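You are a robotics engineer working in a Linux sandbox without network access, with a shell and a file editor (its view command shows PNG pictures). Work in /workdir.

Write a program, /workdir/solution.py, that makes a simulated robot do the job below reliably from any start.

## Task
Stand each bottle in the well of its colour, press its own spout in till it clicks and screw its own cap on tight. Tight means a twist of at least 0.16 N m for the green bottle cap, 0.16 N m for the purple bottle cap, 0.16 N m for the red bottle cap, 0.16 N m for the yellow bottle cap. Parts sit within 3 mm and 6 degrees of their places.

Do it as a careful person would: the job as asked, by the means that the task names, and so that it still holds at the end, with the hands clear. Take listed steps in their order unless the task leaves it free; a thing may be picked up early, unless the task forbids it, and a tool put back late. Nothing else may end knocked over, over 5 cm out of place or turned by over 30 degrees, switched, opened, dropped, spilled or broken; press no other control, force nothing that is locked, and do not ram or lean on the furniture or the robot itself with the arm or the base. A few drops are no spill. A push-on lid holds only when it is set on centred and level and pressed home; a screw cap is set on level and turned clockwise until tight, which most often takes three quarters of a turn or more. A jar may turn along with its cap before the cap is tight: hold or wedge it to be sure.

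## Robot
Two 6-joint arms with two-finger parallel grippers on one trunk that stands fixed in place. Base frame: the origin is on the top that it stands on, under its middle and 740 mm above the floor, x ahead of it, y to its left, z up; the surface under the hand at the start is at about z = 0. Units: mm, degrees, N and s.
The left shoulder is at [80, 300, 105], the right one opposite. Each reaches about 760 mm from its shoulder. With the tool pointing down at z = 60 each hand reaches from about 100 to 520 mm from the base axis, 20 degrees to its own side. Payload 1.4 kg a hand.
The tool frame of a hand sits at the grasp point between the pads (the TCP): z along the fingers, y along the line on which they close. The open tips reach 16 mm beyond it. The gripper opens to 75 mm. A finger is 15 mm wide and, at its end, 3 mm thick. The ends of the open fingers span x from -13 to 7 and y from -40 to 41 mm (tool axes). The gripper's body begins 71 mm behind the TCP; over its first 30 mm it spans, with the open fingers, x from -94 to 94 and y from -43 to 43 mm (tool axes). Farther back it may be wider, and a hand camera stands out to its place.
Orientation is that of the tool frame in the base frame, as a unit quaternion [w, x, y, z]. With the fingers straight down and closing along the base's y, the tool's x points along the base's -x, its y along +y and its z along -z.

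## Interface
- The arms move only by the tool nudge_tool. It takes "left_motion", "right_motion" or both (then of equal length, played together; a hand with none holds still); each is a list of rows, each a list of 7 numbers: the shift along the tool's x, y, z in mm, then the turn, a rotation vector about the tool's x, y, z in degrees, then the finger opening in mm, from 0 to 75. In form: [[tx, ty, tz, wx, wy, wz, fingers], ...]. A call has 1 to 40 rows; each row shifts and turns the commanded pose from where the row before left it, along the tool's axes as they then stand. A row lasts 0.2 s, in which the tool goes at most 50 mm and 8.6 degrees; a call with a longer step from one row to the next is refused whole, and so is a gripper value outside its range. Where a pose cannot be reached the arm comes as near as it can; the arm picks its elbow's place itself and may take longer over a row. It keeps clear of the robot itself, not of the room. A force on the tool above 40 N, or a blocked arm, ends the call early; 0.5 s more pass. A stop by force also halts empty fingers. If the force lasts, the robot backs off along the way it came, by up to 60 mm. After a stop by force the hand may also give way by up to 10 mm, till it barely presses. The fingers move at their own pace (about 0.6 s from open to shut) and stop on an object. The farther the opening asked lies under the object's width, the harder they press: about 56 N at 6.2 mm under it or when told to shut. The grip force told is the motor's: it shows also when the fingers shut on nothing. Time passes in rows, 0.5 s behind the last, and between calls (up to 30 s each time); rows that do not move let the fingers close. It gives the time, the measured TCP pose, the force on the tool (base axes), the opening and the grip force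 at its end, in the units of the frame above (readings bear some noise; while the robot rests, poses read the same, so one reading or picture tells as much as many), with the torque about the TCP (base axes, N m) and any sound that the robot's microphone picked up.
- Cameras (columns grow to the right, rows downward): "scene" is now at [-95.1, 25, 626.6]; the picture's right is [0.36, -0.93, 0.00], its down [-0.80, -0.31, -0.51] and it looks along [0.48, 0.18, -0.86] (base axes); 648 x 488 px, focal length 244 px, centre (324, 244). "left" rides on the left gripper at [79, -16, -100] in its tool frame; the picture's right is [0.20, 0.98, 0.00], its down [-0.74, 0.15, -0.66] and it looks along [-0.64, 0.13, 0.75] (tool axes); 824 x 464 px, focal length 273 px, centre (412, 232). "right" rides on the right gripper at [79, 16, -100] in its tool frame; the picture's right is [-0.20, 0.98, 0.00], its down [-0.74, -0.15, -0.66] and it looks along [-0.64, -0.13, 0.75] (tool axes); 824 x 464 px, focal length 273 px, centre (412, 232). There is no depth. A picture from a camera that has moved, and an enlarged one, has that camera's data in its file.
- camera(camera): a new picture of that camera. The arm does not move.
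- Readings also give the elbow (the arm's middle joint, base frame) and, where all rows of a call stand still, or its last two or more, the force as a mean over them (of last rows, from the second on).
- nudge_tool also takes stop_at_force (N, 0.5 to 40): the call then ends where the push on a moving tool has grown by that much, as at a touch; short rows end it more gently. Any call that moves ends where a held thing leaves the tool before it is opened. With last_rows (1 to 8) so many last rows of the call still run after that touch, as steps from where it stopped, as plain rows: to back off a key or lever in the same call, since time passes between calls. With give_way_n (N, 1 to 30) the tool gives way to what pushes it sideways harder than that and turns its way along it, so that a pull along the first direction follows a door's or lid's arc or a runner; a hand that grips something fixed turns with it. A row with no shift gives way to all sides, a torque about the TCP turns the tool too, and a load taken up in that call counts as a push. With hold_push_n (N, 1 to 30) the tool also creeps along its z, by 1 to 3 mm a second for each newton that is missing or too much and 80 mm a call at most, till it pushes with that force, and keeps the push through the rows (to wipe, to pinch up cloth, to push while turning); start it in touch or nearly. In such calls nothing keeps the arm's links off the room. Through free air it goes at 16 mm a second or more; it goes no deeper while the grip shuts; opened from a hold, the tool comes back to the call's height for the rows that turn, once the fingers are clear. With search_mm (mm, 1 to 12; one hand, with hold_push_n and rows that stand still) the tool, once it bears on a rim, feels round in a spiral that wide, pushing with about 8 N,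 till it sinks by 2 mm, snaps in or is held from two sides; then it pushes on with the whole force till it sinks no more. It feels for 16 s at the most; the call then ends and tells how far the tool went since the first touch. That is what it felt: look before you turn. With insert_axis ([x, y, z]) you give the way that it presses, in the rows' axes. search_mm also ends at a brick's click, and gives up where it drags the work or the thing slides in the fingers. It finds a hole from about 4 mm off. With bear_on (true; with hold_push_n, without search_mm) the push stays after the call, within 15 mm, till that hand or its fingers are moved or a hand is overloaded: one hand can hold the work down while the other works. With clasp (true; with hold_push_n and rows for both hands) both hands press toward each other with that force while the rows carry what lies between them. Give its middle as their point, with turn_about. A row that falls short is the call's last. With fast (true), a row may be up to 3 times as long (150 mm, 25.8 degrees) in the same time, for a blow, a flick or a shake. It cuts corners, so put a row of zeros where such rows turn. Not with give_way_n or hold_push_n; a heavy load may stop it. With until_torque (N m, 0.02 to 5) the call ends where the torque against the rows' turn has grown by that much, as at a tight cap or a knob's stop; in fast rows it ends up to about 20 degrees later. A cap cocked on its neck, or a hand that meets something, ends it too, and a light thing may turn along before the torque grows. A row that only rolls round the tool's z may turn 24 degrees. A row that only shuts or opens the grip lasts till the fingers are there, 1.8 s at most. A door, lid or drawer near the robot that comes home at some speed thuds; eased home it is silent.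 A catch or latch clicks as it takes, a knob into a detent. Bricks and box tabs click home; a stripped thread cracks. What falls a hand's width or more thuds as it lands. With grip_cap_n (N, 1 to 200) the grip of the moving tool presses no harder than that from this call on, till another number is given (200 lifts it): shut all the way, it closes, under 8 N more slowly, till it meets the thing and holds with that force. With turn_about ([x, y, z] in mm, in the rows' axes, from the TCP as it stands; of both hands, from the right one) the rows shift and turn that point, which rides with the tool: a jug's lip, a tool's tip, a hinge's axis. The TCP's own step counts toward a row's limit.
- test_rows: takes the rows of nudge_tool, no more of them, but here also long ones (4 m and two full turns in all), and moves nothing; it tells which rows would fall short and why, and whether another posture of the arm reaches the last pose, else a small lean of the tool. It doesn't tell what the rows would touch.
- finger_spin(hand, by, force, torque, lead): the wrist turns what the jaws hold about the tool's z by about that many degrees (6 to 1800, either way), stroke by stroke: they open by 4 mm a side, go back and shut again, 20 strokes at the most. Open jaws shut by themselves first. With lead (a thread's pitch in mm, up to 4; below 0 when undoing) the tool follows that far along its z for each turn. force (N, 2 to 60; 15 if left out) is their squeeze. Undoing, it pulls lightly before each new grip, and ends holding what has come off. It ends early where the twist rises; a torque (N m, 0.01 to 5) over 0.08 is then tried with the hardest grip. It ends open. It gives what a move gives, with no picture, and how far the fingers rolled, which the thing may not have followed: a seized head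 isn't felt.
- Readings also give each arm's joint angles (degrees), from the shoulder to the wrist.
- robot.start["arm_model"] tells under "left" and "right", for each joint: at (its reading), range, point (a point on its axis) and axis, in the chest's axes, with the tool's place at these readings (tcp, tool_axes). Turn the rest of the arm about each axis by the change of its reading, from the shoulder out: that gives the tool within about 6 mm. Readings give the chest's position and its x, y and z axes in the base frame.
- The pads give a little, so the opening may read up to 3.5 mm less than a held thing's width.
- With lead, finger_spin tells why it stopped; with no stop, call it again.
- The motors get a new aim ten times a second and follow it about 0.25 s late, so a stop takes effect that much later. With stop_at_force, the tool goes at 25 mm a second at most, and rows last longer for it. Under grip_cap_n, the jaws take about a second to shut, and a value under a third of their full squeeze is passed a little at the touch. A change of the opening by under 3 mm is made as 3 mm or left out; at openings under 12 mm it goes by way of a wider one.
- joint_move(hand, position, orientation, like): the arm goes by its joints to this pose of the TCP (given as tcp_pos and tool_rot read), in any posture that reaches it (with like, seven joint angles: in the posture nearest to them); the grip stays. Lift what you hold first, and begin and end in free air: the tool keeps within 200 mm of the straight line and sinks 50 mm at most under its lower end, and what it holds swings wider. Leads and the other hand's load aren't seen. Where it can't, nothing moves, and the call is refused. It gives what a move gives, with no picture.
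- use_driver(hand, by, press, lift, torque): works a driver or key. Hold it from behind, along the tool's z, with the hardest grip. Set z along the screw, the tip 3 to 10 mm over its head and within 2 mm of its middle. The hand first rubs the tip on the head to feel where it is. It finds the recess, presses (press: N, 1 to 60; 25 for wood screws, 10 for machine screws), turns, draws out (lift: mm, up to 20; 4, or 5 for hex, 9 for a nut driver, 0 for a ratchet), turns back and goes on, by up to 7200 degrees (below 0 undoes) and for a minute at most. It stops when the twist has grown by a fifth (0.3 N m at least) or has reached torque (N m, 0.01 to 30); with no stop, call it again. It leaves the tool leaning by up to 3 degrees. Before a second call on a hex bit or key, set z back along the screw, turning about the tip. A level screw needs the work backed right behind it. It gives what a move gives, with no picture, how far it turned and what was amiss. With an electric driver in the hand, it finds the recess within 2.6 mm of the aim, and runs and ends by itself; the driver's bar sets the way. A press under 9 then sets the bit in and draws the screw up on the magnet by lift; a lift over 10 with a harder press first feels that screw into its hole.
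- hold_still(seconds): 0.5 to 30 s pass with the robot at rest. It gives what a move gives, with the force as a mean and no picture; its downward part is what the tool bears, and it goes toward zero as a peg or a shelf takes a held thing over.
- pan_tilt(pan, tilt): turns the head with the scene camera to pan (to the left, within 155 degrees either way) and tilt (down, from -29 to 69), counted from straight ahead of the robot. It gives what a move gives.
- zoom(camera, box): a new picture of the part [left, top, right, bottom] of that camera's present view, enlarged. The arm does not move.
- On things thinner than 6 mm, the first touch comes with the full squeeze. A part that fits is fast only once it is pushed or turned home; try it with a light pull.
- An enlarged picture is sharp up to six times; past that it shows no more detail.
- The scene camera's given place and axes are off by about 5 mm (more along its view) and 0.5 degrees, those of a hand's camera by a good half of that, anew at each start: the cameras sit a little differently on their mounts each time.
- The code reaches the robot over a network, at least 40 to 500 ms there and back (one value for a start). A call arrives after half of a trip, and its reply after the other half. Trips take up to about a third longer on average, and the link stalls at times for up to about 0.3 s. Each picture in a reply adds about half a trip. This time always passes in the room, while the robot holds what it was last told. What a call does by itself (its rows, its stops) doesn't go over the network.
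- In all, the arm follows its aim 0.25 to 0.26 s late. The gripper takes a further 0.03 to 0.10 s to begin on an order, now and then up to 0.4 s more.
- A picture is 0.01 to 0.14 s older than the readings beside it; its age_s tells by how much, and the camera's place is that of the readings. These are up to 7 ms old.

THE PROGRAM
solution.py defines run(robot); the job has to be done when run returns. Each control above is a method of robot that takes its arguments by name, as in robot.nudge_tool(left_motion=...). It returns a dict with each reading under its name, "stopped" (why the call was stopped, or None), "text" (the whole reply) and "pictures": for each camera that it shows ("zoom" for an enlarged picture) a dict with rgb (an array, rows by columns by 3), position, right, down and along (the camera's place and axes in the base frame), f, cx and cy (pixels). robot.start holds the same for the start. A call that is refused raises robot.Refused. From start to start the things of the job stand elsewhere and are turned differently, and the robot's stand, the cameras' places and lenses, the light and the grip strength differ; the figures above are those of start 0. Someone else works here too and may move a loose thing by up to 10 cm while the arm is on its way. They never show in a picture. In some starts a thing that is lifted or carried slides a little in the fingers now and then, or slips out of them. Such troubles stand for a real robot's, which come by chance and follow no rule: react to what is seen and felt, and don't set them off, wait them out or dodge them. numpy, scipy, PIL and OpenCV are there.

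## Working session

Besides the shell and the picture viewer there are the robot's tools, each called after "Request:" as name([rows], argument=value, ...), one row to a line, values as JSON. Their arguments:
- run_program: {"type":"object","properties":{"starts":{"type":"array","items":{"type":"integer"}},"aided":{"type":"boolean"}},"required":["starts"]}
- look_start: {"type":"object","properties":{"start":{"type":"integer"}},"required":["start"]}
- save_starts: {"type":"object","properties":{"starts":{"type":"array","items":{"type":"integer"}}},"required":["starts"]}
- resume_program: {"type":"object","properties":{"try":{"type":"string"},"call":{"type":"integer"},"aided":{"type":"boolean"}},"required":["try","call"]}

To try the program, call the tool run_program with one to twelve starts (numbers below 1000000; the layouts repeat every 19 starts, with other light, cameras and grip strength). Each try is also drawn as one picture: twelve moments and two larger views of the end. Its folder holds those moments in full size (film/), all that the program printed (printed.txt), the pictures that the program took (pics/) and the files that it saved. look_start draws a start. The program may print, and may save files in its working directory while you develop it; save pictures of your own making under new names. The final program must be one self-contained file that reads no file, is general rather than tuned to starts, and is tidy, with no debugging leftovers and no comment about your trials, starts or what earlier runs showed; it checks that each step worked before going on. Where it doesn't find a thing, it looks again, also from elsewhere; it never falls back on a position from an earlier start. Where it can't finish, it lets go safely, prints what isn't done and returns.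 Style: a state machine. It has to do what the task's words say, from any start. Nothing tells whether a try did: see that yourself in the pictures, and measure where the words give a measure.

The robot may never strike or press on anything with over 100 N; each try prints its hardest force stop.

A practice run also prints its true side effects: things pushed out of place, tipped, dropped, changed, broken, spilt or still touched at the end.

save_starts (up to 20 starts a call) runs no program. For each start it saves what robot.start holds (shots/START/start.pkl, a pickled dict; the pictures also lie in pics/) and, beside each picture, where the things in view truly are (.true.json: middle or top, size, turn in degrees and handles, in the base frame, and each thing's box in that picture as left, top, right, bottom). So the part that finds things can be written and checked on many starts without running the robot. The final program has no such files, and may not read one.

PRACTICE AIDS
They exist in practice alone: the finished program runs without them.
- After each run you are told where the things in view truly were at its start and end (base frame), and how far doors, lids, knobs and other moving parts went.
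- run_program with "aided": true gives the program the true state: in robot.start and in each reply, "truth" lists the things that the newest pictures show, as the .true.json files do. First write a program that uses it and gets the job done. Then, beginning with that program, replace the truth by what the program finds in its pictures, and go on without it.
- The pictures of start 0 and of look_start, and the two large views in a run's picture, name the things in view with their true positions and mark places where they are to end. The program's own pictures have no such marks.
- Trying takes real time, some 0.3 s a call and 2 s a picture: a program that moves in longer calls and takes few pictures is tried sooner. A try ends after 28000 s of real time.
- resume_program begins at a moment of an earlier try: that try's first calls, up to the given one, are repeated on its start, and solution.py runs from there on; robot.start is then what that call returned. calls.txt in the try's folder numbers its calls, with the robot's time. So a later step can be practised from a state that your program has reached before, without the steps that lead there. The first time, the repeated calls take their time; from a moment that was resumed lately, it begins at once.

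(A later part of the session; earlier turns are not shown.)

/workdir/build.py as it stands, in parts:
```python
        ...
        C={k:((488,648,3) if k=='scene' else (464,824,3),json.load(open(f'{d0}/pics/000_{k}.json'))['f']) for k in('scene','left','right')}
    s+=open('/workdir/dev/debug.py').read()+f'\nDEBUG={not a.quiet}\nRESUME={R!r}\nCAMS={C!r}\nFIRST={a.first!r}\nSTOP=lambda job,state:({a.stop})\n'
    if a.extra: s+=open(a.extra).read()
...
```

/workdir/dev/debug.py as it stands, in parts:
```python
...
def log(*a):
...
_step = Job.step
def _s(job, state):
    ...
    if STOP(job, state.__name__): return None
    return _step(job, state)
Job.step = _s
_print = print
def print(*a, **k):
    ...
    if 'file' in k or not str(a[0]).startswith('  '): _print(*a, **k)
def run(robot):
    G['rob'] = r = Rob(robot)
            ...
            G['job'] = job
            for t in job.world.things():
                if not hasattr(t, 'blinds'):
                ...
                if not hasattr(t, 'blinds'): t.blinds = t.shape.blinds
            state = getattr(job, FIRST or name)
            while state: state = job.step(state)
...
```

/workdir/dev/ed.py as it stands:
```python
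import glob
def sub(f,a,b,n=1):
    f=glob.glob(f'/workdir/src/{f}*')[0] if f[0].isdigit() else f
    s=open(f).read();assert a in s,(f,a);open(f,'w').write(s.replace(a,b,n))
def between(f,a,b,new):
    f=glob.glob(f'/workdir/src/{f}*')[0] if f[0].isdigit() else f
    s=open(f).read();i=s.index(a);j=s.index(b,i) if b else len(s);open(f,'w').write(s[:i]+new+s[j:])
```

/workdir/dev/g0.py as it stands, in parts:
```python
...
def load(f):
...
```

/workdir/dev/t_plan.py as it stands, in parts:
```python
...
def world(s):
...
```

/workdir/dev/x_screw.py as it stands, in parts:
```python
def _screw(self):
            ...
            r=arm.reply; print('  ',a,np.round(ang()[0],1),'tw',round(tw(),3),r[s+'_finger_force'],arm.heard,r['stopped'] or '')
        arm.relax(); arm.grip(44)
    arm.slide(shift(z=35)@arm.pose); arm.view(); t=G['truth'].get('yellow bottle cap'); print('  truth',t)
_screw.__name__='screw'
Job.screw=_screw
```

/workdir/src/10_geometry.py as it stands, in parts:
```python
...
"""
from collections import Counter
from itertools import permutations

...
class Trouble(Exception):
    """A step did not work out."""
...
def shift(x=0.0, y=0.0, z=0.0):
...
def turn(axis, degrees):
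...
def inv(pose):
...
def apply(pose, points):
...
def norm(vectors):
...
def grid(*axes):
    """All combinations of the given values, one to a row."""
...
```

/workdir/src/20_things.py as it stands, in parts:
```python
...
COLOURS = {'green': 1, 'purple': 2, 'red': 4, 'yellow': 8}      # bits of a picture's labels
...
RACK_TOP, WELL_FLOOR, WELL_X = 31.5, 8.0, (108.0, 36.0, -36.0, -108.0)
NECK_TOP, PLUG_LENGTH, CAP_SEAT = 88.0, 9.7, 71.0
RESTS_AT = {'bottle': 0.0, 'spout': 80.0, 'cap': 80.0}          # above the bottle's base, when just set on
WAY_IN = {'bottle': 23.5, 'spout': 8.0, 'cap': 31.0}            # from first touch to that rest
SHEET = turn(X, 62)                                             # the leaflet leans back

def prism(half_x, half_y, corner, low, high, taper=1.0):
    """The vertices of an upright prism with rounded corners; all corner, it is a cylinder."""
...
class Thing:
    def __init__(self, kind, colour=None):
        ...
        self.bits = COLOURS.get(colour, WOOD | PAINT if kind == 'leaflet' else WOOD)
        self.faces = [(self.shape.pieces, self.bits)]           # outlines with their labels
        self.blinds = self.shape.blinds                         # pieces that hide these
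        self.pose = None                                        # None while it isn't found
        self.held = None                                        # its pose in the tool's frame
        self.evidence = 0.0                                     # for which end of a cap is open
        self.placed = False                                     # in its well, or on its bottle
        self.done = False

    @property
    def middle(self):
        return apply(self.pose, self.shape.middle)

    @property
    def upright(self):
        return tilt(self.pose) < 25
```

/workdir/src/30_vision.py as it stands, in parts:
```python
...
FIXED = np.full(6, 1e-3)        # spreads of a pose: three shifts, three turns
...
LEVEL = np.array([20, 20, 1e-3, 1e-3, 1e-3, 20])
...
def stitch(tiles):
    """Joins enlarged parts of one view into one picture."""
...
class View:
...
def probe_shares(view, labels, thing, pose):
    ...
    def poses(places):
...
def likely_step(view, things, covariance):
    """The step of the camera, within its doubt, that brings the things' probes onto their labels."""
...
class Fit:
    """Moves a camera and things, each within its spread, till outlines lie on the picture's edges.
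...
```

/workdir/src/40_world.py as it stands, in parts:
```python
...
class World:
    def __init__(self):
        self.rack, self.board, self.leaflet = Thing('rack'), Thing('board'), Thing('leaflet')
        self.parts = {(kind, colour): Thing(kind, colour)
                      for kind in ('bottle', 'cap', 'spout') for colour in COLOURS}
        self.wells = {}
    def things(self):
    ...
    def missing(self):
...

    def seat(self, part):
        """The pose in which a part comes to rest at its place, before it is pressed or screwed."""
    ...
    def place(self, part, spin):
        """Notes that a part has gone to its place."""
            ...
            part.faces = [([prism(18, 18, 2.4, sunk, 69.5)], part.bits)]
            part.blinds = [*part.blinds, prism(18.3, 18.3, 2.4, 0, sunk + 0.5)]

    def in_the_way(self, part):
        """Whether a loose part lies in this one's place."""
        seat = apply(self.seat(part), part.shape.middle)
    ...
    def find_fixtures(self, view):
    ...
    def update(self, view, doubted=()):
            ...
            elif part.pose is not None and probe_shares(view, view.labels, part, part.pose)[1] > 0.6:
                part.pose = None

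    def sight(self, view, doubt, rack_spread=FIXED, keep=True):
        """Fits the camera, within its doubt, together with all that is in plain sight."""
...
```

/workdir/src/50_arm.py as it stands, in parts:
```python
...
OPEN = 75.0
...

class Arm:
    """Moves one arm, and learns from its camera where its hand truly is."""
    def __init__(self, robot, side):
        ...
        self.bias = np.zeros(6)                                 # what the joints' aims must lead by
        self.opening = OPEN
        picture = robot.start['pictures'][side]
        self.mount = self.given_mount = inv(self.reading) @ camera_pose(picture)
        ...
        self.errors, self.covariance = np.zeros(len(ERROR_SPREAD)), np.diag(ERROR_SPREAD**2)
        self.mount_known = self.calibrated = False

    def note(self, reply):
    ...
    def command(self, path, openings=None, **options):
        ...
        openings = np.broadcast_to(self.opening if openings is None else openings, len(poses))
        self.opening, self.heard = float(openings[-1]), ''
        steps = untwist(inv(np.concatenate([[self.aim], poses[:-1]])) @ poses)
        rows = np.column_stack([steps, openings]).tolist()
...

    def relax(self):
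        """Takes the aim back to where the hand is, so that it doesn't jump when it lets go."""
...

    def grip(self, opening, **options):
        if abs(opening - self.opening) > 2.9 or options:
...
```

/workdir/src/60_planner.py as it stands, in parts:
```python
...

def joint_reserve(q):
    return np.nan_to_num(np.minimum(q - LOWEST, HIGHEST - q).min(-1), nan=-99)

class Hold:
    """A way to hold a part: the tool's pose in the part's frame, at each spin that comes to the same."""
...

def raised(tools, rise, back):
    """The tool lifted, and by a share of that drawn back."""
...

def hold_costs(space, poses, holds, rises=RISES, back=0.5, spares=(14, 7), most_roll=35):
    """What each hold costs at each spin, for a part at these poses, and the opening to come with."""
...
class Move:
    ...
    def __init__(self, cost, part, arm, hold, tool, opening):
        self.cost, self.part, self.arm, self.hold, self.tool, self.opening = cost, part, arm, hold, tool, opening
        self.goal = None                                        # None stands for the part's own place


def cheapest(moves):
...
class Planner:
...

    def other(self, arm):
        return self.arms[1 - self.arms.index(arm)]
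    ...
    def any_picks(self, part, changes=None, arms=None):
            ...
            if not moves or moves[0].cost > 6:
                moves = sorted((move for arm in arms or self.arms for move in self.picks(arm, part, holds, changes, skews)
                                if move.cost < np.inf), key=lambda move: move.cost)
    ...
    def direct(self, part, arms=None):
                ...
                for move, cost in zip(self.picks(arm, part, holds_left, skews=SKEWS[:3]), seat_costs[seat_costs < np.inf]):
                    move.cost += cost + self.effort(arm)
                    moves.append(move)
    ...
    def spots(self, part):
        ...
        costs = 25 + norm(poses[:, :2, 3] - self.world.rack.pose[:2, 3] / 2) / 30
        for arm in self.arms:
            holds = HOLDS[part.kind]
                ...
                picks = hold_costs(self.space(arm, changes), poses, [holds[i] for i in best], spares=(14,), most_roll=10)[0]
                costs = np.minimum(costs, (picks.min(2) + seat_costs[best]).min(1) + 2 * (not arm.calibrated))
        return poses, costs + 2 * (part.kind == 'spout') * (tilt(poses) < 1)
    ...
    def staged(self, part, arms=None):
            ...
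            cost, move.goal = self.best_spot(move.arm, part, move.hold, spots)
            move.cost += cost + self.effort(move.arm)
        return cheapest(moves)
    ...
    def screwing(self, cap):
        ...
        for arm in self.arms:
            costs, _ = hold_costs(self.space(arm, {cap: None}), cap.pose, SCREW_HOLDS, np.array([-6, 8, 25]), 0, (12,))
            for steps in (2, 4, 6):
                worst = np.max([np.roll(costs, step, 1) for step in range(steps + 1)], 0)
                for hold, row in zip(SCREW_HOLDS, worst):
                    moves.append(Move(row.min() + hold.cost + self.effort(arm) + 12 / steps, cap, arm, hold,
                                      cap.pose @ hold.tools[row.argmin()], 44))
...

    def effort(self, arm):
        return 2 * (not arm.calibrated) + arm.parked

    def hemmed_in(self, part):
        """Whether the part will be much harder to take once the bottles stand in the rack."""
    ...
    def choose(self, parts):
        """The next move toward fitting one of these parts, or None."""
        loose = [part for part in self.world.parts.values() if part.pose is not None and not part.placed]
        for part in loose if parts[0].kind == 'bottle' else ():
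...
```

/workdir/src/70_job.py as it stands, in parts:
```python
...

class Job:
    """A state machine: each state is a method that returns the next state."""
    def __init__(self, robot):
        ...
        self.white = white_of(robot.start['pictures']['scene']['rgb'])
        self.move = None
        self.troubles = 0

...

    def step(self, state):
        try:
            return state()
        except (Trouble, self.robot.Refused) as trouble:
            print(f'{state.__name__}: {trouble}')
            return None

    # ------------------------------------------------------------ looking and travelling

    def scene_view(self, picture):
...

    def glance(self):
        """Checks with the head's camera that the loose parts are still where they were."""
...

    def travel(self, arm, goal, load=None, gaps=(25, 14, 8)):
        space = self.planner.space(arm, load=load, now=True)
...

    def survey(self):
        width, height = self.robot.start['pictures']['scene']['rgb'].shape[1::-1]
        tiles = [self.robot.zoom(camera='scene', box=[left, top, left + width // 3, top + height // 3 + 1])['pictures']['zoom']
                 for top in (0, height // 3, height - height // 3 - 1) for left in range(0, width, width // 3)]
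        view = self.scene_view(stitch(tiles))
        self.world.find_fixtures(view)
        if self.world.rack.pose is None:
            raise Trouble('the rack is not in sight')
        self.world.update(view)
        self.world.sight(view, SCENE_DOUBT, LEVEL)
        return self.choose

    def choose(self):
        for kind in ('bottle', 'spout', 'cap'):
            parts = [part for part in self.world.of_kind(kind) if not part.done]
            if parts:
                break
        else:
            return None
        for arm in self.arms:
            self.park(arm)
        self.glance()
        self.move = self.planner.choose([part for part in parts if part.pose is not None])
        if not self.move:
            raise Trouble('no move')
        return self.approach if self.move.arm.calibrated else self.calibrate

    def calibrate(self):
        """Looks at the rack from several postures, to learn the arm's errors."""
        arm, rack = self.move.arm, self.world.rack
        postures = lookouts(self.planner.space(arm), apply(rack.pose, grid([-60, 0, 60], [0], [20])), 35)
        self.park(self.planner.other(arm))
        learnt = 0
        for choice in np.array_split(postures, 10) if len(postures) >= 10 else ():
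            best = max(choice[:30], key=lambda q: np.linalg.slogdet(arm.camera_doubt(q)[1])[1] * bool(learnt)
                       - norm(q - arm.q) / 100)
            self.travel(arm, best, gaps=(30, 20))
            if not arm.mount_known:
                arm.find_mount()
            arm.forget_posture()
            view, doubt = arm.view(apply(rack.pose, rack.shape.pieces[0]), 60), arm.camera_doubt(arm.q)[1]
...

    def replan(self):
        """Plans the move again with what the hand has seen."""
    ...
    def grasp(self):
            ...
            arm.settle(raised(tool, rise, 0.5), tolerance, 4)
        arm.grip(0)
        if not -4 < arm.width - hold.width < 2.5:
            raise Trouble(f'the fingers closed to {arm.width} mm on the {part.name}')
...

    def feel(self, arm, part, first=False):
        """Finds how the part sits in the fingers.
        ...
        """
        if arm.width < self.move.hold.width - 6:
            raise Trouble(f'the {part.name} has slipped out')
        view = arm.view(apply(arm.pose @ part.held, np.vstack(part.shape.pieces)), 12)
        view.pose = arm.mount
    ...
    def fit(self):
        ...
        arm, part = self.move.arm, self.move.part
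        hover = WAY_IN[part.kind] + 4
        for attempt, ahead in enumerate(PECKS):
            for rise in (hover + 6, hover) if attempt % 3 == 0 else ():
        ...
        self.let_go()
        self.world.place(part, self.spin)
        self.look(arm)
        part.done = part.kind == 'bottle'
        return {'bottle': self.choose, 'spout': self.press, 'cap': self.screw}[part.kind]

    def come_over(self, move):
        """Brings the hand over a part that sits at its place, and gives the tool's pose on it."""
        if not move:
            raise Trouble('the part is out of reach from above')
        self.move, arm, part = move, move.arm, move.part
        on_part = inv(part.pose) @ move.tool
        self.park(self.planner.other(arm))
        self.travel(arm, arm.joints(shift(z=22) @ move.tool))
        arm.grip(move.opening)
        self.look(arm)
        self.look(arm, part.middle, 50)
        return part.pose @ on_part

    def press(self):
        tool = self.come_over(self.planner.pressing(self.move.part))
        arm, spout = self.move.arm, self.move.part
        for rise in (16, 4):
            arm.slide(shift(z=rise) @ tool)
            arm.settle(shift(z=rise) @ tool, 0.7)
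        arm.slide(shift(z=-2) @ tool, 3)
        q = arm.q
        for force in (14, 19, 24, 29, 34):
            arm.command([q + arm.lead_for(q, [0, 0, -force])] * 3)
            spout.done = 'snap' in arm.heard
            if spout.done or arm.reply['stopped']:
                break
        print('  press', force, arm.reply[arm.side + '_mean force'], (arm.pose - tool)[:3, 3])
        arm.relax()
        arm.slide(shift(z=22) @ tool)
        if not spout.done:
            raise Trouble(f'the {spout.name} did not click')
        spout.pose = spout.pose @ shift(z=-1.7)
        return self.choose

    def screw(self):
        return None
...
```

```bash
cd /workdir && cat runs/021_start6/log.txt | cut -c1-190
```

```text
[444] == screw t=0 cpu=1
[447] fit [ 0.2 -0.   0.1  0.  -0.   0.1] [0.3 0.3 0.3] rack:0.43 green bottle:0.19 purple bottle:0.21 red bottle:0.26 yellow bottle:0.38 green cap:0.93 purple cap:0.70 red cap:0.95 red spou
[448] fit [ 0.1  0.  -0.1  0.   0.   0. ] [0.3 0.3 0.4] rack:0.43 purple bottle:0.19 red bottle:0.31 yellow bottle:0.58 green cap:0.92 purple cap:0.90
[448]   plan left 90 164.9453708663131 3.8545023549315873 resync [ 0.1 -1.3 -0.6  0.2  0.2 -0. ]
[452]   truth -164.0 [79.0, 123.0]
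[453]   stroke 0 5 30.8 6.1 0.009
[454]    4 3.3 tw 0.021 5.5  
[455]    8 6.5 tw 0.2 7.1  
[456]    12 10.3 tw 0.22 8.6  
[457]    16 14.9 tw 0.16 5.5  
[458]    24 22.9 tw 0.12 5.9  
[459]    32 31.4 tw 0.04 3.6  
[466]   truth -169.0 [79.0, 123.0]
[467]   stroke 1 8 31.0 9.7 -0.02
[468]    4 3.0 tw 0.07 9.1  
[469]    8 6.5 tw 0.25 8.4  
[470]    12 10.3 tw 0.28 8.9  
[471]    16 14.1 tw 0.259 11.0  
[472]    24 22.4 tw 0.208 10.0  
[473]    32 30.9 tw 0.161 9.1  
[478]   truth -176.0 [79.0, 123.0]
[479]   stroke 2 11 31.4 10.0 -0.01
[480]    4 3.1 tw 0.121 9.3  
[481]    8 7.1 tw 0.11 8.0  
[482]    12 11.0 tw 0.189 10.3  
[483]    16 14.1 tw 0.279 10.5  
[484]    24 21.9 tw 0.34 11.9  
[485]    32 30.0 tw 0.28 13.8  
[493]   truth 179.0 [79.0, 123.0]
[494]   stroke 3 15 31.4 10.1 -0.039
[495]    4 2.5 tw 0.209 10.6  
[496]    8 6.6 tw 0.148 9.8  
[497]    12 11.1 tw 0.099 14.2  
[498]    16 14.8 tw 0.082 12.4  
[499]    24 21.8 tw 0.289 12.7  
[500]    32 30.0 tw 0.265 15.4  
[507]   truth 179.0 [79.0, 123.0]
[508]   stroke 4 20 31.3 16.3 0.01
[509]    4 2.5 tw 0.271 16.4  
[510]    8 5.8 tw 0.291 16.4  
[511]    12 10.9 tw 0.15 19.4  
[512]    16 15.0 tw 0.168 17.8  
[513]    24 21.2 tw 0.446 18.2  
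[514]    32 29.4 tw 0.327 20.7  
[520]   truth 179.0 [79.0, 123.0]
[521]   stroke 5 28 31.1 24.7 -0.01
[522]    4 1.9 tw 0.311 24.1  
[523]    8 5.9 tw 0.27 24.0  
[524]    12 10.6 tw 0.208 24.7  
[525]    16 14.6 tw 0.209 25.2  
[526]    24 19.9 tw 0.635 24.8  
[527]    32 28.8 tw 0.437 28.1  
[535]   truth 179.0 [79.0, 123.0]
[536]   stroke 6 200 31.0 51.9 -0.001
[537]    4 1.5 tw 0.41 52.4  
[538]    8 4.3 tw 0.56 51.9  
[539]    12 9.0 tw 0.43 52.1  
[540]    16 13.6 tw 0.32 52.0  
[541]    24 18.2 tw 0.927 52.0  
[542]    32 26.4 tw 0.815 52.4  
[546]   truth {'name': 'yellow bottle cap', 'centre': [339.0, 73.0, 101.0], 'size': [32.0, 32.0, 44.0], 'yaw': 179.0, 'tilt': 0, 'foot_top_z': [79.0, 123.0]}
```

```bash
cd /workdir && cat dev/lib.py dev/t_survey.py dev/t_plan.py | head -120; ls runs/008_start16 runs/008_start16/pics; ls shots/16 shots/16/pics
```

```text
import glob,pickle,sys,time,json
for f in sorted(glob.glob('/workdir/src/[0-9]*.py')): exec(compile(open(f).read(),f,'exec'))
sys.path.insert(0,'/workdir/dev')
from mont import mont
np.set_printoptions(precision=1,suppress=True,linewidth=170)
def draw(v,things,poses=None):
    im=np.clip(v.rgb,0,255).astype(np.uint8)
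    for k,t in enumerate(things):
        M=t.pose if poses is None else poses[k]
        if M is None: continue
        for pieces,_ in t.faces:
            P,_=outline(v,[apply(M,p) for p in pieces])
            for p in v.project(P)[0]: cv2.circle(im,tuple(np.round(p).astype(int)),0,(0,255,255))
    return im
def tname(p): return p.name.replace('cap','bottle cap')
def tpose(p,t):
    c=t['centre'];h=p.shape.height
    if t['tilt']>45: return shift(c[0],c[1],p.shape.radius+t['foot_top_z'][0])@turn(Z,t['yaw']+180)@turn(Y,90)@shift(z=-h/2)
    return shift(c[0],c[1],t['foot_top_z'][0])@turn(Z,t['yaw'])
exec(open('dev/lib.py').read())
ims=[]
for s in map(int,sys.argv[1:]):
    t0=time.time();d=pickle.load(open(f'data/m{s}.pkl','rb'));p=stitch(d['tiles']);v=View(p,white_of(d['full']['rgb']),camera_pose(p))
    w=World();w.find_fixtures(v);w.update(v);out=[];E=[];ev=[]
    for p in w.parts.values():
        t=d['truth'].get(tname(p))
        if p.pose is None: out.append(p.name+(' MISSING' if t else ' hidden'));continue
        if not t: out.append(p.name+' EXTRA');continue
        M=tpose(p,t);e=p.middle-apply(M,p.shape.middle);E.append(e)
        a=np.degrees(np.arccos(np.clip(M[:3,2]@p.pose[:3,2],-1,1)))
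        if p.kind=='bottle': a=max(a,abs((np.degrees(np.arctan2(p.pose[1,0],p.pose[0,0]))-t['yaw']+45)%90-45))
        if p.kind=='cap': ev.append(p.evidence*(1 if a<90 else -1))
        if (norm(e)>25 or a>7) and not(p.kind=='cap' and a>173): out.append(f'{p.name} {e} {a:.0f}')
    print(s,round(time.time()-t0,1),list(w.wells)==list(COLOURS),np.mean(E,0)[:2],np.std(E,0)[:2],np.array(ev),out)
    im=draw(v,w.things());c=v.project(np.array([p.middle for p in w.parts.values() if p.pose is not None]))[0];a=(c.min(0)-70).clip(0).astype(int);b=(c.max(0)+70).astype(int);ims.append(im[a[1]:b[1],a[0]:b[0]])
mont(ims[:3],3,w=640)
exec(open('dev/lib.py').read())
import os
class Rob:
    def __init__(s,n): s.start=pickle.load(open(f'shots/{n}/start.pkl','rb'))
def setq(a,q):
    M=a.base@chain(np.array(q,float))[3];a.reply={a.side+'_tcp_pos':M[:3,3],a.side+'_tool_rot':np.roll(Rotation.from_matrix(M[:3,:3]).as_quat(),1),a.side+'_grip_width':75};a.aim=a.reading=M
def world(s):
    f=f'data/w{s}.pkl';d=pickle.load(open(f'data/m{s}.pkl','rb'))
    if not os.path.exists(f):
        p=stitch(d['tiles']);v=View(p,white_of(d['full']['rgb']),camera_pose(p));w=World();w.find_fixtures(v);w.update(v)
        e=np.median([p.middle-d['truth'][tname(p)]['centre'] for p in w.parts.values() if p.pose is not None and tname(p) in d['truth']],0)
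        P={t.name:shift(-e[0],-e[1])@t.pose for t in w.things()}
        P.update({p.name:tpose(p,d['truth'][tname(p)]) for p in w.parts.values() if tname(p) in d['truth']});pickle.dump(P,open(f,'wb'))
    P=pickle.load(open(f,'rb'));w=World()
    for t in (w.rack,w.board,w.leaflet,*w.parts.values()): t.pose=P.get(t.name)
    w.wells={c:shift(x,0,WELL_FLOOR) for c,x in zip(COLOURS,WELL_X)}
    r=Rob(s);arms=[Arm(r,h) for h in('left','right')]
    for a in arms: setq(a,[58*a.sign,-20,12,82,0,0])
    return w,arms
if __name__=='__main__':
  for s in map(int,sys.argv[1:]):
    t0=time.time();w,arms=world(s);out=[]
    for kind,z in(('bottle',0),('spout',NECK_TOP-PLUG_LENGTH+3),('cap',CAP_SEAT+8)):
        todo=[w.parts[kind,c] for c in COLOURS]
        while todo:
            R=[]
            for p in todo:
                T=w.rack.pose@w.wells[p.colour]@shift(z=z)
                for a,o in(arms,arms[::-1]):
                    sp=Space(w,a,o,[p]+[w.parts[k,p.colour] for k in('bottle','spout')]*0);H=HOLDS[kind]
                    A=hold_costs(sp,p.pose,H)[0].min(1)
                    sp=Space(w,a,o,[p]+[w.parts['bottle',p.colour]]*(kind=='spout'));B=hold_costs(sp,T,H)[0].min(1)
                    C=A+B+[h.cost for h in H];i=C.argmin();R.append((C[i],p,a.side[0],H[i],T,A.min()))
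            c,p,side,h,T,_=min(R,key=lambda r:r[0])
            out.append(f'{p.colour[0]}{kind[0]}:{side}{h.lean}{"n"*(h.width==23)}/{c:.0f}' if c<99 else f'{p.colour[0]}{kind[0]}:STAGE({min(r[5] for r in R if r[1] is p):.0f})')
            p.pose=T;todo.remove(p)
    print(s,f'{time.time()-t0:.0f}s',' '.join(out))
runs/008_start16:
calls.txt
film
film.png
log.pkl
pics
printed.txt
solution.py

runs/008_start16/pics:
000_left.json
000_left.png
000_right.json
000_right.png
000_scene.json
000_scene.png
003_scene.json
003_scene.png
004_zoom.json
004_zoom.png
005_zoom.json
005_zoom.png
006_zoom.json
006_zoom.png
007_zoom.json
007_zoom.png
008_zoom.json
008_zoom.png
009_zoom.json
009_zoom.png
010_zoom.json
010_zoom.png
011_zoom.json
011_zoom.png
012_zoom.json
012_zoom.png
shots/16:
pics
start.pkl

shots/16/pics:
000_left.json
000_left.png
000_left.true.json
000_right.json
000_right.png
000_right.true.json
000_scene.json
000_scene.png
000_scene.true.json
```

```bash
cd /workdir && python dev/mont.py 2 800 runs/008_start16/pics/000_scene.png runs/008_start16/pics/003_scene.png; python dev/t_map.py 2>&1 | tail -1; cat dev/t_map.py; ls v; python dev/mont.py 2 800 runs/008_start16/pics/000_scene.png runs/008_start16/pics/003_scene.png
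```

```text
ValueError: max() iterable argument is empty
exec(open('dev/t_plan.py').read().split("if __name__")[0])
ims=[]
COL={'green':(0,160,0),'purple':(140,60,200),'red':(220,0,0),'yellow':(220,180,0),None:(150,110,60)}
def top(w,s=''):
    im=np.full((620,450,3),255,np.uint8);f=lambda p:np.round(np.column_stack([(p[:,0]+0)/2.2,310-p[:,1]/2.2])).astype(np.int32)
    for y in(300,-300):
        c=tuple(f(np.array([[60,y]]))[0]);cv2.circle(im,c,25,(0,0,0),1)
        for r in(400,600,750): cv2.circle(im,c,int(r/2.2),(215,215,215),1)
    for t in w.things():
        for p in t.shape.pieces: cv2.fillConvexPoly(im,cv2.convexHull(f(apply(t.pose,p))),COL[t.colour] if t.kind!='leaflet' else (200,200,200))
        if t.kind in('cap','spout'): a=f(apply(t.pose,[[0,0,0],[0,0,70]]));cv2.line(im,tuple(a[0]),tuple(a[1]),(0,0,0),1)
    cv2.putText(im,str(s),(5,25),0,0.9,(0,0,0),2)
    return im
if __name__=='__main__':
    mont([top(world(s)[0],s) for s in map(int,sys.argv[1:])],5)
a.png
m.png
m0.png
m12.png
m16.png
m4.png
m8.png
```

View /workdir/v/m.png

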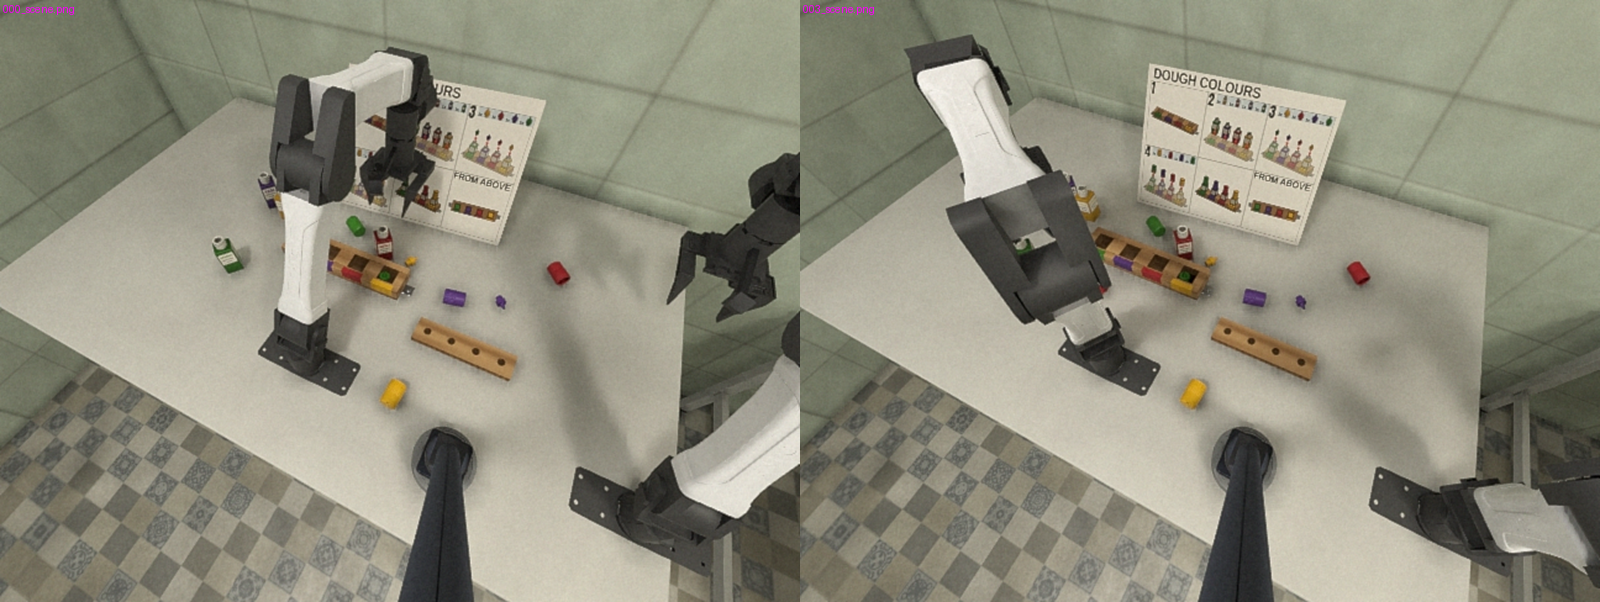

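```bash
cd /workdir && cat > /tmp/e.py <<'EOF'
import sys;sys.path.insert(0,'dev')
from ed import *
sub('10','from collections import Counter\n','')
sub('20','''        self.done = False
''','''        self.done = False
        self.tries = self.searches = 0
''')
sub('20','''    @property
    def middle(self):''','''    @property
    def pending(self):
        return not self.done and self.tries < MOST_TRIES

    @property
    def middle(self):''')
sub('20','''SHEET = turn''','''PITCH = 3.0                                                     # of the caps' thread
MOST_TRIES = 8                                                  # for each part
SHEET = turn''')
sub('20','NECK_TOP, PLUG_LENGTH, CAP_SEAT = 88.0, 9.7, 71.0','NECK_TOP, PLUG_LENGTH = 88.0, 9.7')
sub('20','''WAY_IN = {''','''ENDS_AT = {'bottle': 0.0, 'spout': 78.3, 'cap': 71.0}           # and when pressed or screwed home
WAY_IN = {''')
sub('20','# from first touch to that rest','# from first touch to the rest')
sub('40','''        self.parts = {(kind, colour): Thing(kind, colour)
                      for kind in ('bottle', 'cap', 'spout') for colour in COLOURS}''','''        self.parts = {(kind, colour): Thing(kind, colour)
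                      for kind in ('bottle', 'cap', 'spout') for colour in COLOURS}''')
sub('40','''    def seat(self, part):''','''    def due(self):
        """The parts whose turn it is: the bottles, then their spouts, then their caps."""
        colours = list(COLOURS)
        for kind in ('bottle', 'spout', 'cap'):
            parts = [self.parts[kind, colour] for colour in colours]
            if any(part.pending and (part.pose is not None or part.searches < 3) for part in parts):
                return [part for part in parts if part.pending]
            colours = [part.colour for part in parts if part.done]
        return []

    def seat(self, part):''')
sub('40','''            part.blinds = [*part.blinds, prism(18.3, 18.3, 2.4, 0, sunk + 0.5)]
''','''            part.blinds = [*part.blinds, prism(18.3, 18.3, 2.4, 0, sunk + 0.5)]
        if part.kind == 'spout':
            part.faces = [(part.shape.pieces[1:], part.bits)]
''')
sub('20','''        self.faces = [(self.shape.pieces, self.bits)]           # outlines with their labels
        self.blinds = self.shape.blinds                         # pieces that hide these
        self.pose = None                                        # None while it isn't found
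        self.held = None                                        # its pose in the tool's frame
        self.evidence = 0.0                                     # for which end of a cap is open
        self.placed = False                                     # in its well, or on its bottle
        self.done = False
        self.tries = self.searches = 0
''','''        self.tries = self.searches = 0
        self.forget()

    def forget(self):
        self.faces = [(self.shape.pieces, self.bits)]           # outlines with their labels
        self.blinds = self.shape.blinds                         # pieces that hide these
        self.pose = None                                        # None while it isn't found
        self.held = None                                        # its pose in the tool's frame
        self.evidence = 0.0                                     # for which end of a cap is open
        self.placed = False                                     # in its well, or on its bottle
        self.done = False
''')
sub('40','''                part.pose = None

    def sight''','''                part.forget()

    def sight''')

# arm
sub('50','''        self.opening = OPEN
''','''        self.opening, self.heard = OPEN, ''
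        self.first_q = self.q
''')
sub('50','''        self.opening, self.heard = float(openings[-1]), ''
''','''        self.opening = float(openings[-1])
''')
sub('50','''    def relax(self):''','''    def twist_about(self, point):
        """The torque that the hand feels about the vertical through a point."""
        lever = (self.pose[:3, 3] - point) / 1000
        return self.reply[self.side + '_moment'][Z] + np.cross(lever, self.reply[self.side + '_mean force'])[Z]

    def relax(self):''')
sub('50','''    def grip(self''','''    def lift(self):
        """Goes up from wherever the hand is, or up and back, as far as it can reach."""
        for rise, back in grid([35, 15], [0, 0.5, 1.5]):
            goal = raised(self.pose, rise, back)
            if joint_reserve(self.joints(goal)) > -1.5:
                return self.slide(goal)

    def grip(self''')
s=open('src/60_planner.py').read()
i=s.index('def joint_reserve');j=s.index('class Hold');jr=s[i:j];s=s[:i]+s[j:]
i=s.index('def raised');j=s.index('def hold_costs');ra=s[i:j];s=s[:i]+s[j:]
open('src/60_planner.py','w').write(s)
sub('50','class Arm:',jr+ra+'class Arm:')

# planner
sub('60','''    def other(self, arm):''','''    @property
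    def able(self):
        return [arm for arm in self.arms if arm.calibrated]

    def other(self, arm):''')
s=open('src/60_planner.py').read()
s=s.replace('arms or self.arms','arms or self.able').replace('        for arm in self.arms:','        for arm in self.able:').replace(' + 2 * (not arm.calibrated))',')').replace(' + self.effort(arm)',' + arm.parked').replace(' + self.effort(move.arm)','').replace('''    def effort(self, arm):
        return 2 * (not arm.calibrated) + arm.parked

''','').replace('move.cost += cost + arm.parked','move.cost += cost')
s=s.replace('for steps in (2, 4, 6):','for steps in (2, 3, 4, 6, 8, 10, 12):').replace('12 / steps','24 / steps').replace('np.array([-6, 8, 25])','np.array([-10, 6, 22])')
s=s.replace('if part.pose is not None and not part.placed]','if part.pose is not None and part.pending and not part.placed]')
s=s.replace("        self.goal = None                                        # None stands for the part's own place\n","        self.goal = None                                        # None stands for the part's own place\n        self.troubles = 0\n")
open('src/60_planner.py','w').write(s)

between('70','PECKS =','class Job','''ON_BOTTLE = np.array([1, 1, 5, 1, 1, 1e-3])
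PECKS = (0, -2.5, 2.5, 0, -4.5, 4.5, -1.5, 1.5, -6.5)           # a camera judges distance least well
HOME = 4.0                      # a part this near its rest has found its way in
PRESS_FORCES = (14, 19, 24, 29, 34)
SCREW_GRIP = 30                 # N; with this the fingers slip before the thread can come to harm
SNUG, TIGHT = 0.09, 0.28        # N m beyond what a loose cap takes; the job asks for 0.16
MOST_TROUBLES = 40


''')
between('70','    def step(self','    # ------------------------------------------------------------ looking','''    def step(self, state):
        try:
            return state()
        except Exception as trouble:
            print(f'{state.__name__}: {trouble}')
            self.troubles += 1
            return self.recover if self.troubles < MOST_TROUBLES + 8 else self.report

''')
sub('70','''    def glance(self):''','''    def scan(self):
        """Searches all that the head's camera sees, in nine enlarged parts."""
        width, height = self.robot.start['pictures']['scene']['rgb'].shape[1::-1]
        boxes = [[left, top, left + width // 3, top + height // 3 + 1]
                 for top in (0, height // 3, height - height // 3 - 1) for left in range(0, width, width // 3)]
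        view = self.scene_view(stitch([self.robot.zoom(camera='scene', box=box)['pictures']['zoom'] for box in boxes]))
        first = self.world.rack.pose is None
        self.world.find_fixtures(view)
        if self.world.rack.pose is not None:
            if not first:
                view.pose = self.world.sight(view, SCENE_DOUBT, keep=False).camera
            self.world.update(view)
            if first:
                self.world.sight(view, SCENE_DOUBT, LEVEL)

    def vantages(self):
        """Looks from one place after another: past the arms, with the head turned, from the hands."""
        for arm in self.arms:
            self.travel(arm, arm.first_q)
        yield self.scan()
        pan, pitch = self.robot.start['head pan, tilt']
        for arm, aside in zip(self.arms, (45, -45)):
            self.park(arm)
            self.robot.pan_tilt(pan=pan + aside, tilt=pitch)
            self.scan()
            self.robot.pan_tilt(pan=pan, tilt=pitch)
            yield
        for arm in self.planner.able:
            for point in apply(self.world.rack.pose, grid([0, -220, 220], [0, -130, 130, 260], [0])):
                postures = lookouts(self.planner.space(arm), [point], 40, 1500)
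                if len(postures):
                    self.travel(arm, min(postures, key=lambda q: norm(q - arm.q)))
                    yield self.look(arm)
            self.park(arm)

    def glance(self):''')
sub('70','gaps=(25, 14, 8)','gaps=(25, 14, 8, 3)')
between('70','    def survey(self):','    def replan(self):','''    def survey(self):
        self.scan()
        return self.search if self.world.missing() else self.choose

    def search(self):
        self.move = None
        for thing in self.world.missing():
            thing.searches += bool(self.planner.able) or not thing.colour
        for _ in self.vantages():
            if not self.world.missing():
                break
        return self.choose

    def choose(self):
        """Draws the arms back, looks over the table and decides what comes next."""
        self.move = None
        for arm in self.arms:
            self.park(arm)
        parts = self.world.due()
        if not parts or self.troubles >= MOST_TROUBLES:
            return self.report
        if self.world.rack.pose is None:
            return self.search if self.world.rack.searches < 2 else self.report
        self.glance()
        if any(not arm.calibrated and arm.calibrations < 2 for arm in self.arms):
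            return self.calibrate
        if not self.planner.able:
            return self.report
        if any(thing.searches < (3 if thing in parts else 1) for thing in self.world.missing()):
            return self.search
        parts = [part for part in parts if part.pose is not None]
        for part in parts:
            if part.placed:
                part.tries += 1
                self.part = part
                return self.press if part.kind == 'spout' else self.screw
        self.move = self.planner.choose(parts)
        if not self.move:
            for part in parts:
                part.tries += 3
            raise Trouble('no way to take the ' + ' or the '.join(part.name for part in parts))
        self.move.part.tries += 1
        return self.approach

    def calibrate(self):
        """Looks at the rack from several postures, to learn an arm's errors."""
        arm = min((arm for arm in self.arms if not arm.calibrated), key=lambda arm: arm.calibrations)
        arm.calibrations += 1
        rack = self.world.rack
        postures = lookouts(self.planner.space(arm), apply(rack.pose, grid([-60, 0, 60], [0], [20])), 35, 8000)
        learnt = 0
        for choice in np.array_split(postures, 10) if len(postures) >= 10 else ():
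            best = max(choice[:30], key=lambda q: np.linalg.slogdet(arm.camera_doubt(q)[1])[1] * bool(learnt)
                       - norm(q - arm.q) / 100)
            self.travel(arm, best, gaps=(30, 20))
            if not arm.mount_known:
                arm.find_mount()
            arm.forget_posture()
            view, doubt = arm.view(apply(rack.pose, rack.shape.pieces[0]), 60), arm.camera_doubt(arm.q)[1]
            first = likely_step(view, [thing for thing in self.world.things() if thing is not self.world.leaflet], doubt)
            fit = Fit(view, [(rack, rack.pose, FIXED)], doubt, (6, 4, 3, 2, 1, 1), first)
            if arm.mount_known and fit.agreement[0] > 0.35:
                arm.learn(fit)
                learnt += 1
                view.pose = fit.camera
                self.world.update(view)
                if learnt == 6:
                    arm.calibrated = True
                    return self.choose
        raise Trouble(f'the {arm.side} camera does not make out the rack')

''')
sub('50','self.mount_known = self.calibrated = False','self.mount_known = self.calibrated = False\n        self.calibrations = 0')
sub('70','''        self.move = None
        self.troubles = 0''','''        self.move = None                                        # what a hand is busy with
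        self.part = None                                        # set on its bottle, and not yet fast
        self.spin = np.eye(4)                                   # how the held part is to be turned
        self.troubles = 0''')
sub('70','''        arm.grip(0)
''','''        arm.grip(0, grip_cap_n=200)
''')
sub('70','''        if arm.width < self.move.hold.width - 6:
            raise Trouble(f'the {part.name} has slipped out')
        view''','''        self.check_grip()
        view''')
sub('70','''    def feel(self''','''    def holding(self):
        return self.move.part.held is not None and self.move.arm.width > self.move.hold.width - 6

    def check_grip(self):
        if not self.holding():
            raise Trouble(f'the {self.move.part.name} has slipped out')

    def feel(self''')
sub('70','''        arm.relax()
        part.pose, part.held = arm.pose @ part.held, None
        arm.grip(self.move.opening)
        arm.slide(shift(z=RISES[-1]) @ arm.pose)
''','''        self.check_grip()
        arm.relax()
        part.pose, part.held = arm.pose @ part.held, None
        arm.grip(self.move.opening)
        arm.lift()
''')
sub('70','''        hover = WAY_IN[part.kind] + 4
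''','''        hover, arm.heard = WAY_IN[part.kind] + 4, ''
''')
between('70','''        self.world.place(part, self.spin)''','def run(robot)','''        self.world.place(part, self.spin)
        self.inspect(arm, part)
        self.part, part.done = part, part.kind == 'bottle' or part.kind == 'spout' and 'snap' in arm.heard
        return self.choose if part.done else self.press if part.kind == 'spout' else self.screw

    def inspect(self, arm, part):
        """Checks that a part is at its place, and gives its height above where it is to end."""
        view = self.look(arm, part.middle, 70)
        pose = Fit(view, [(part, part.pose, ON_BOTTLE)], reaches=(6, 4, 2, 1, 0.6)).poses[0]
        met, bare = probe_shares(view, view.labels, part, pose)
        height = (pose - self.world.seat(part))[Z, 3] + RESTS_AT[part.kind] - ENDS_AT[part.kind]
        print('  inspect', part.name, round(met, 2), round(bare, 2), round(height, 1))
        if met < 0.2 < bare:
            part.forget()
            raise Trouble(f'the {part.name} is not at its place')
        return height

    def come_over(self, move):
        """Brings the hand over a part that sits at its place, and gives the tool's pose on it."""
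        if not move:
            raise Trouble(f'the {self.part.name} is out of reach from above')
        self.move, arm, part = move, move.arm, move.part
        on_part = inv(part.pose) @ move.tool
        self.park(self.planner.other(arm))
        self.travel(arm, arm.joints(shift(z=22) @ move.tool))
        arm.grip(move.opening)
        self.look(arm)
        self.inspect(arm, part)
        return part.pose @ on_part

    def press(self):
        """Presses on the spout's flange with the fingertips, harder each time, till it clicks."""
        tool = self.come_over(self.planner.pressing(self.part))
        arm, spout = self.move.arm, self.part
        for rise in (16, 4):
            arm.slide(shift(z=rise) @ tool)
            arm.settle(shift(z=rise) @ tool, 0.7)
        arm.heard = ''
        arm.slide(shift(z=-2) @ tool, 3)
        q = arm.q
        for force in PRESS_FORCES:
            if not arm.command([q + arm.lead_for(q, [0, 0, -force])] * 3) or 'snap' in arm.heard:
                break
        print('  press', force, arm.reply[arm.side + '_mean force'], (arm.pose - tool)[:3, 3])
        spout.done = 'snap' in arm.heard
        arm.relax()
        arm.lift()
        spout.done |= self.inspect(arm, spout) < 0.5 and spout.tries > 2
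        if not spout.done:
            raise Trouble(f'the {spout.name} did not click')
        return self.choose

    def screw(self):
        """Turns the cap in strokes; once it feels snug, in small steps until the twist shows it tight."""
        tool = self.come_over(self.planner.screwing(self.part))
        arm, cap, stroke = self.move.arm, self.part, self.move.stroke
        arm.slide(tool)
        arm.settle(tool, 1, 3)
        on_cap, bias, twists = inv(cap.pose) @ tool, arm.bias, [0.05]

        def swing(start, end, sink, opening):
            angles = np.concatenate([[start] * 2, np.linspace(start, end, int(abs(end - start) / 7) + 2), [end] * 3])
            path = arm.joints(cap.pose @ turn(Z, -angles) @ shift(z=-sink) @ on_cap) + bias
            if not arm.command(path, opening, grip_cap_n=SCREW_GRIP):
                raise Trouble(f'the hand was stopped at the {cap.name}')
            return arm.twist_about(cap.middle) - np.clip(np.median(twists), 0.03, 0.1)

        twist_felt = 0.0
        for turned in range(0, 1800, stroke):
            sink = min(PITCH * turned / 360, RESTS_AT['cap'] - ENDS_AT['cap'] - 2)
            step = 5 if twist_felt > SNUG else stroke
            arm.grip(0, grip_cap_n=SCREW_GRIP)
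            if arm.width < self.move.hold.width - 5:
                raise Trouble(f'the fingers missed the {cap.name}')
            for angle in range(step, min(stroke, 12 * step) + 1, step):
                twist_felt = swing(angle - step, angle, sink + 3, 0)
                print('  twist', turned, angle, round(twist_felt, 2), arm.width)
                if twist_felt > TIGHT:
                    break
            twists.append(arm.twist_about(cap.middle))
            if twist_felt > TIGHT and step < stroke:
                break
            swing(angle, 0, sink, self.move.opening)
        arm.relax()
        arm.grip(self.move.opening)
        arm.lift()
        cap.pose = self.world.seat(cap) @ shift(z=-5)
        height = self.inspect(arm, cap)
        if twist_felt <= TIGHT or height > 3:
            raise Trouble(f'the {cap.name} is not home: {height:.0f} mm high, {twist_felt:.2f} N m')
        cap.done = True
        return self.choose

    def recover(self):
        """After a step that went wrong: lifts the hand clear, and lays down what it still holds."""
        if not self.move:
            return self.choose
        move, arm, part = self.move, self.move.arm, self.move.part
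        move.troubles += 1
        self.planner.failed.append(move)
        arm.relax()
        if self.holding() and move.troubles < 4:
            arm.lift()
            hold = Hold(move.hold.width, inv(part.held), move.hold.spins)
            move.goal = self.planner.best_spot(arm, part, hold, self.planner.spots(part))[1]
            return self.carry
        if part.held is not None:
            part.forget()
        self.move = None
        arm.grip(min(max(arm.width + 8, move.opening), OPEN))
        arm.lift()
        self.look(arm)
        return self.choose

    def report(self):
        left = [part.name for part in self.world.parts.values() if not part.done]
        print('Not done: ' + ', '.join(left) if left else 'All bottles stand in their wells, with spouts in and caps tight.')


''')
s=open('dev/debug.py').read()
s=s.replace("""    return _step(job, state)
""","""    def wrapped():
        try: return state()
        except Exception as e:
            if not isinstance(e, Trouble): log(traceback.format_exc()); G['crashes'] = G.get('crashes', 0) + 1
            raise
    wrapped.__name__ = state.__name__
    if G.get('crashes', 0) > 1: return None
    return _step(job, wrapped)
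""")
i=s.index("            for t in job.world.things():");j=s.index("            state = getattr")
s=s[:i]+"""            for t in (job.world.rack, job.world.board, job.world.leaflet, *job.world.parts.values()):
                if not hasattr(t, 'tries'): t.tries = t.searches = 0
            for a in job.arms:
                if not hasattr(a, 'first_q'): a.first_q = np.array([0, 25, -16, 81, 0, 0.]); a.calibrations = 1
            if not hasattr(job, 'part'): job.part = job.move.part
            G['head'] = r.start['head pan, tilt'] = robot.start.get('head pan, tilt')
"""+s[j:]
open('dev/debug.py','w').write(s)
EOF
python /tmp/e.py && python - <<'EOF'
import pickle
d=pickle.load(open('/workdir/shots/6/start.pkl','rb'));print([k for k in d]);print(d['head pan, tilt'])
EOF
python build.py --resume 019 444
```

```text
['stopped', 'text', 'time', 'left_tcp_pos', 'left_tool_rot', 'left_force', 'left_moment', 'left_grip_width', 'left_finger_force', 'left_joint angles', 'left_elbow', 'right_tcp_pos', 'right_tool_rot', 'right_force', 'right_moment', 'right_grip_width', 'right_finger_force', 'right_joint angles', 'right_elbow', 'chest position', 'chest axes', 'head pan, tilt', 'pictures', 'arm_model']
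[6.4, 52.3]
['/workdir/runs/019_start6/s0444_screw.pkl']
```

Request:
resume_program(try="019_start6", call=444)

```text
start 6: the program ran to its end; ended at 1791 s after 488 calls; force stops 0; side effects: none; picture: runs/022_start6/film.png
truly, at the start (base frame, mm): green bottle middle [322.0, 231.0, 44.0], turned 0.0 degrees; purple bottle middle [478.0, 83.0, 44.0], turned -38.0 degrees; red bottle middle [545.0, 312.0, 44.0], turned 97.0 degrees; yellow bottle middle [409.0, 260.0, 44.0], turned 141.0 degrees; green spout middle [300.0, -222.0, 11.0], turned 7.0 degrees; green bottle cap middle [389.0, 27.0, 16.0], turned -162.0 degrees; purple spout middle [219.0, -102.0, 11.0], turned 131.0 degrees; purple bottle cap middle [429.0, -47.0, 16.0], turned -40.0 degrees; red spout middle [292.0, 182.0, 11.0], turned -36.0 degrees; red bottle cap middle [363.0, -82.0, 16.0], turned 87.0 degrees; yellow spout middle [52.0, 86.0, 11.0], turned -175.0 degrees; yellow bottle cap middle [232.0, -184.0, 16.0], turned 7.0 degrees; bottle leaflet middle [567.0, -130.0, 133.0], turned -134.0 degrees; spout board middle [140.0, -13.0, 8.0], turned -135.0 degrees
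truly, at the end (base frame, mm): green bottle middle [492.0, 226.0, 52.0], turned -47.0 degrees; purple bottle middle [441.0, 175.0, 52.0], turned -47.0 degrees; red bottle middle [390.0, 124.0, 52.0], turned 44.0 degrees; yellow bottle middle [339.0, 73.0, 52.0], turned 133.0 degrees; green bottle cap middle [492.0, 226.0, 101.0], turned 164.0 degrees; purple bottle cap middle [441.0, 175.0, 101.0], turned 102.0 degrees; red bottle cap middle [390.0, 124.0, 101.0], turned -59.0 degrees; yellow bottle cap middle [339.0, 73.0, 101.0], turned 179.0 degrees
screw: the hand was stopped at the yellow cap
screw: the left arm has no free way
screw: the hand was stopped at the yellow cap
screw: the hand was stopped at the yellow cap
approach: the purple cap cannot be taken as planned
screw: the hand was stopped at the purple cap
All bottles stand in their wells, with spouts in and caps tight.
calls 932 done gb pb rb yb gc pc rc yc gs ps rs ys
```

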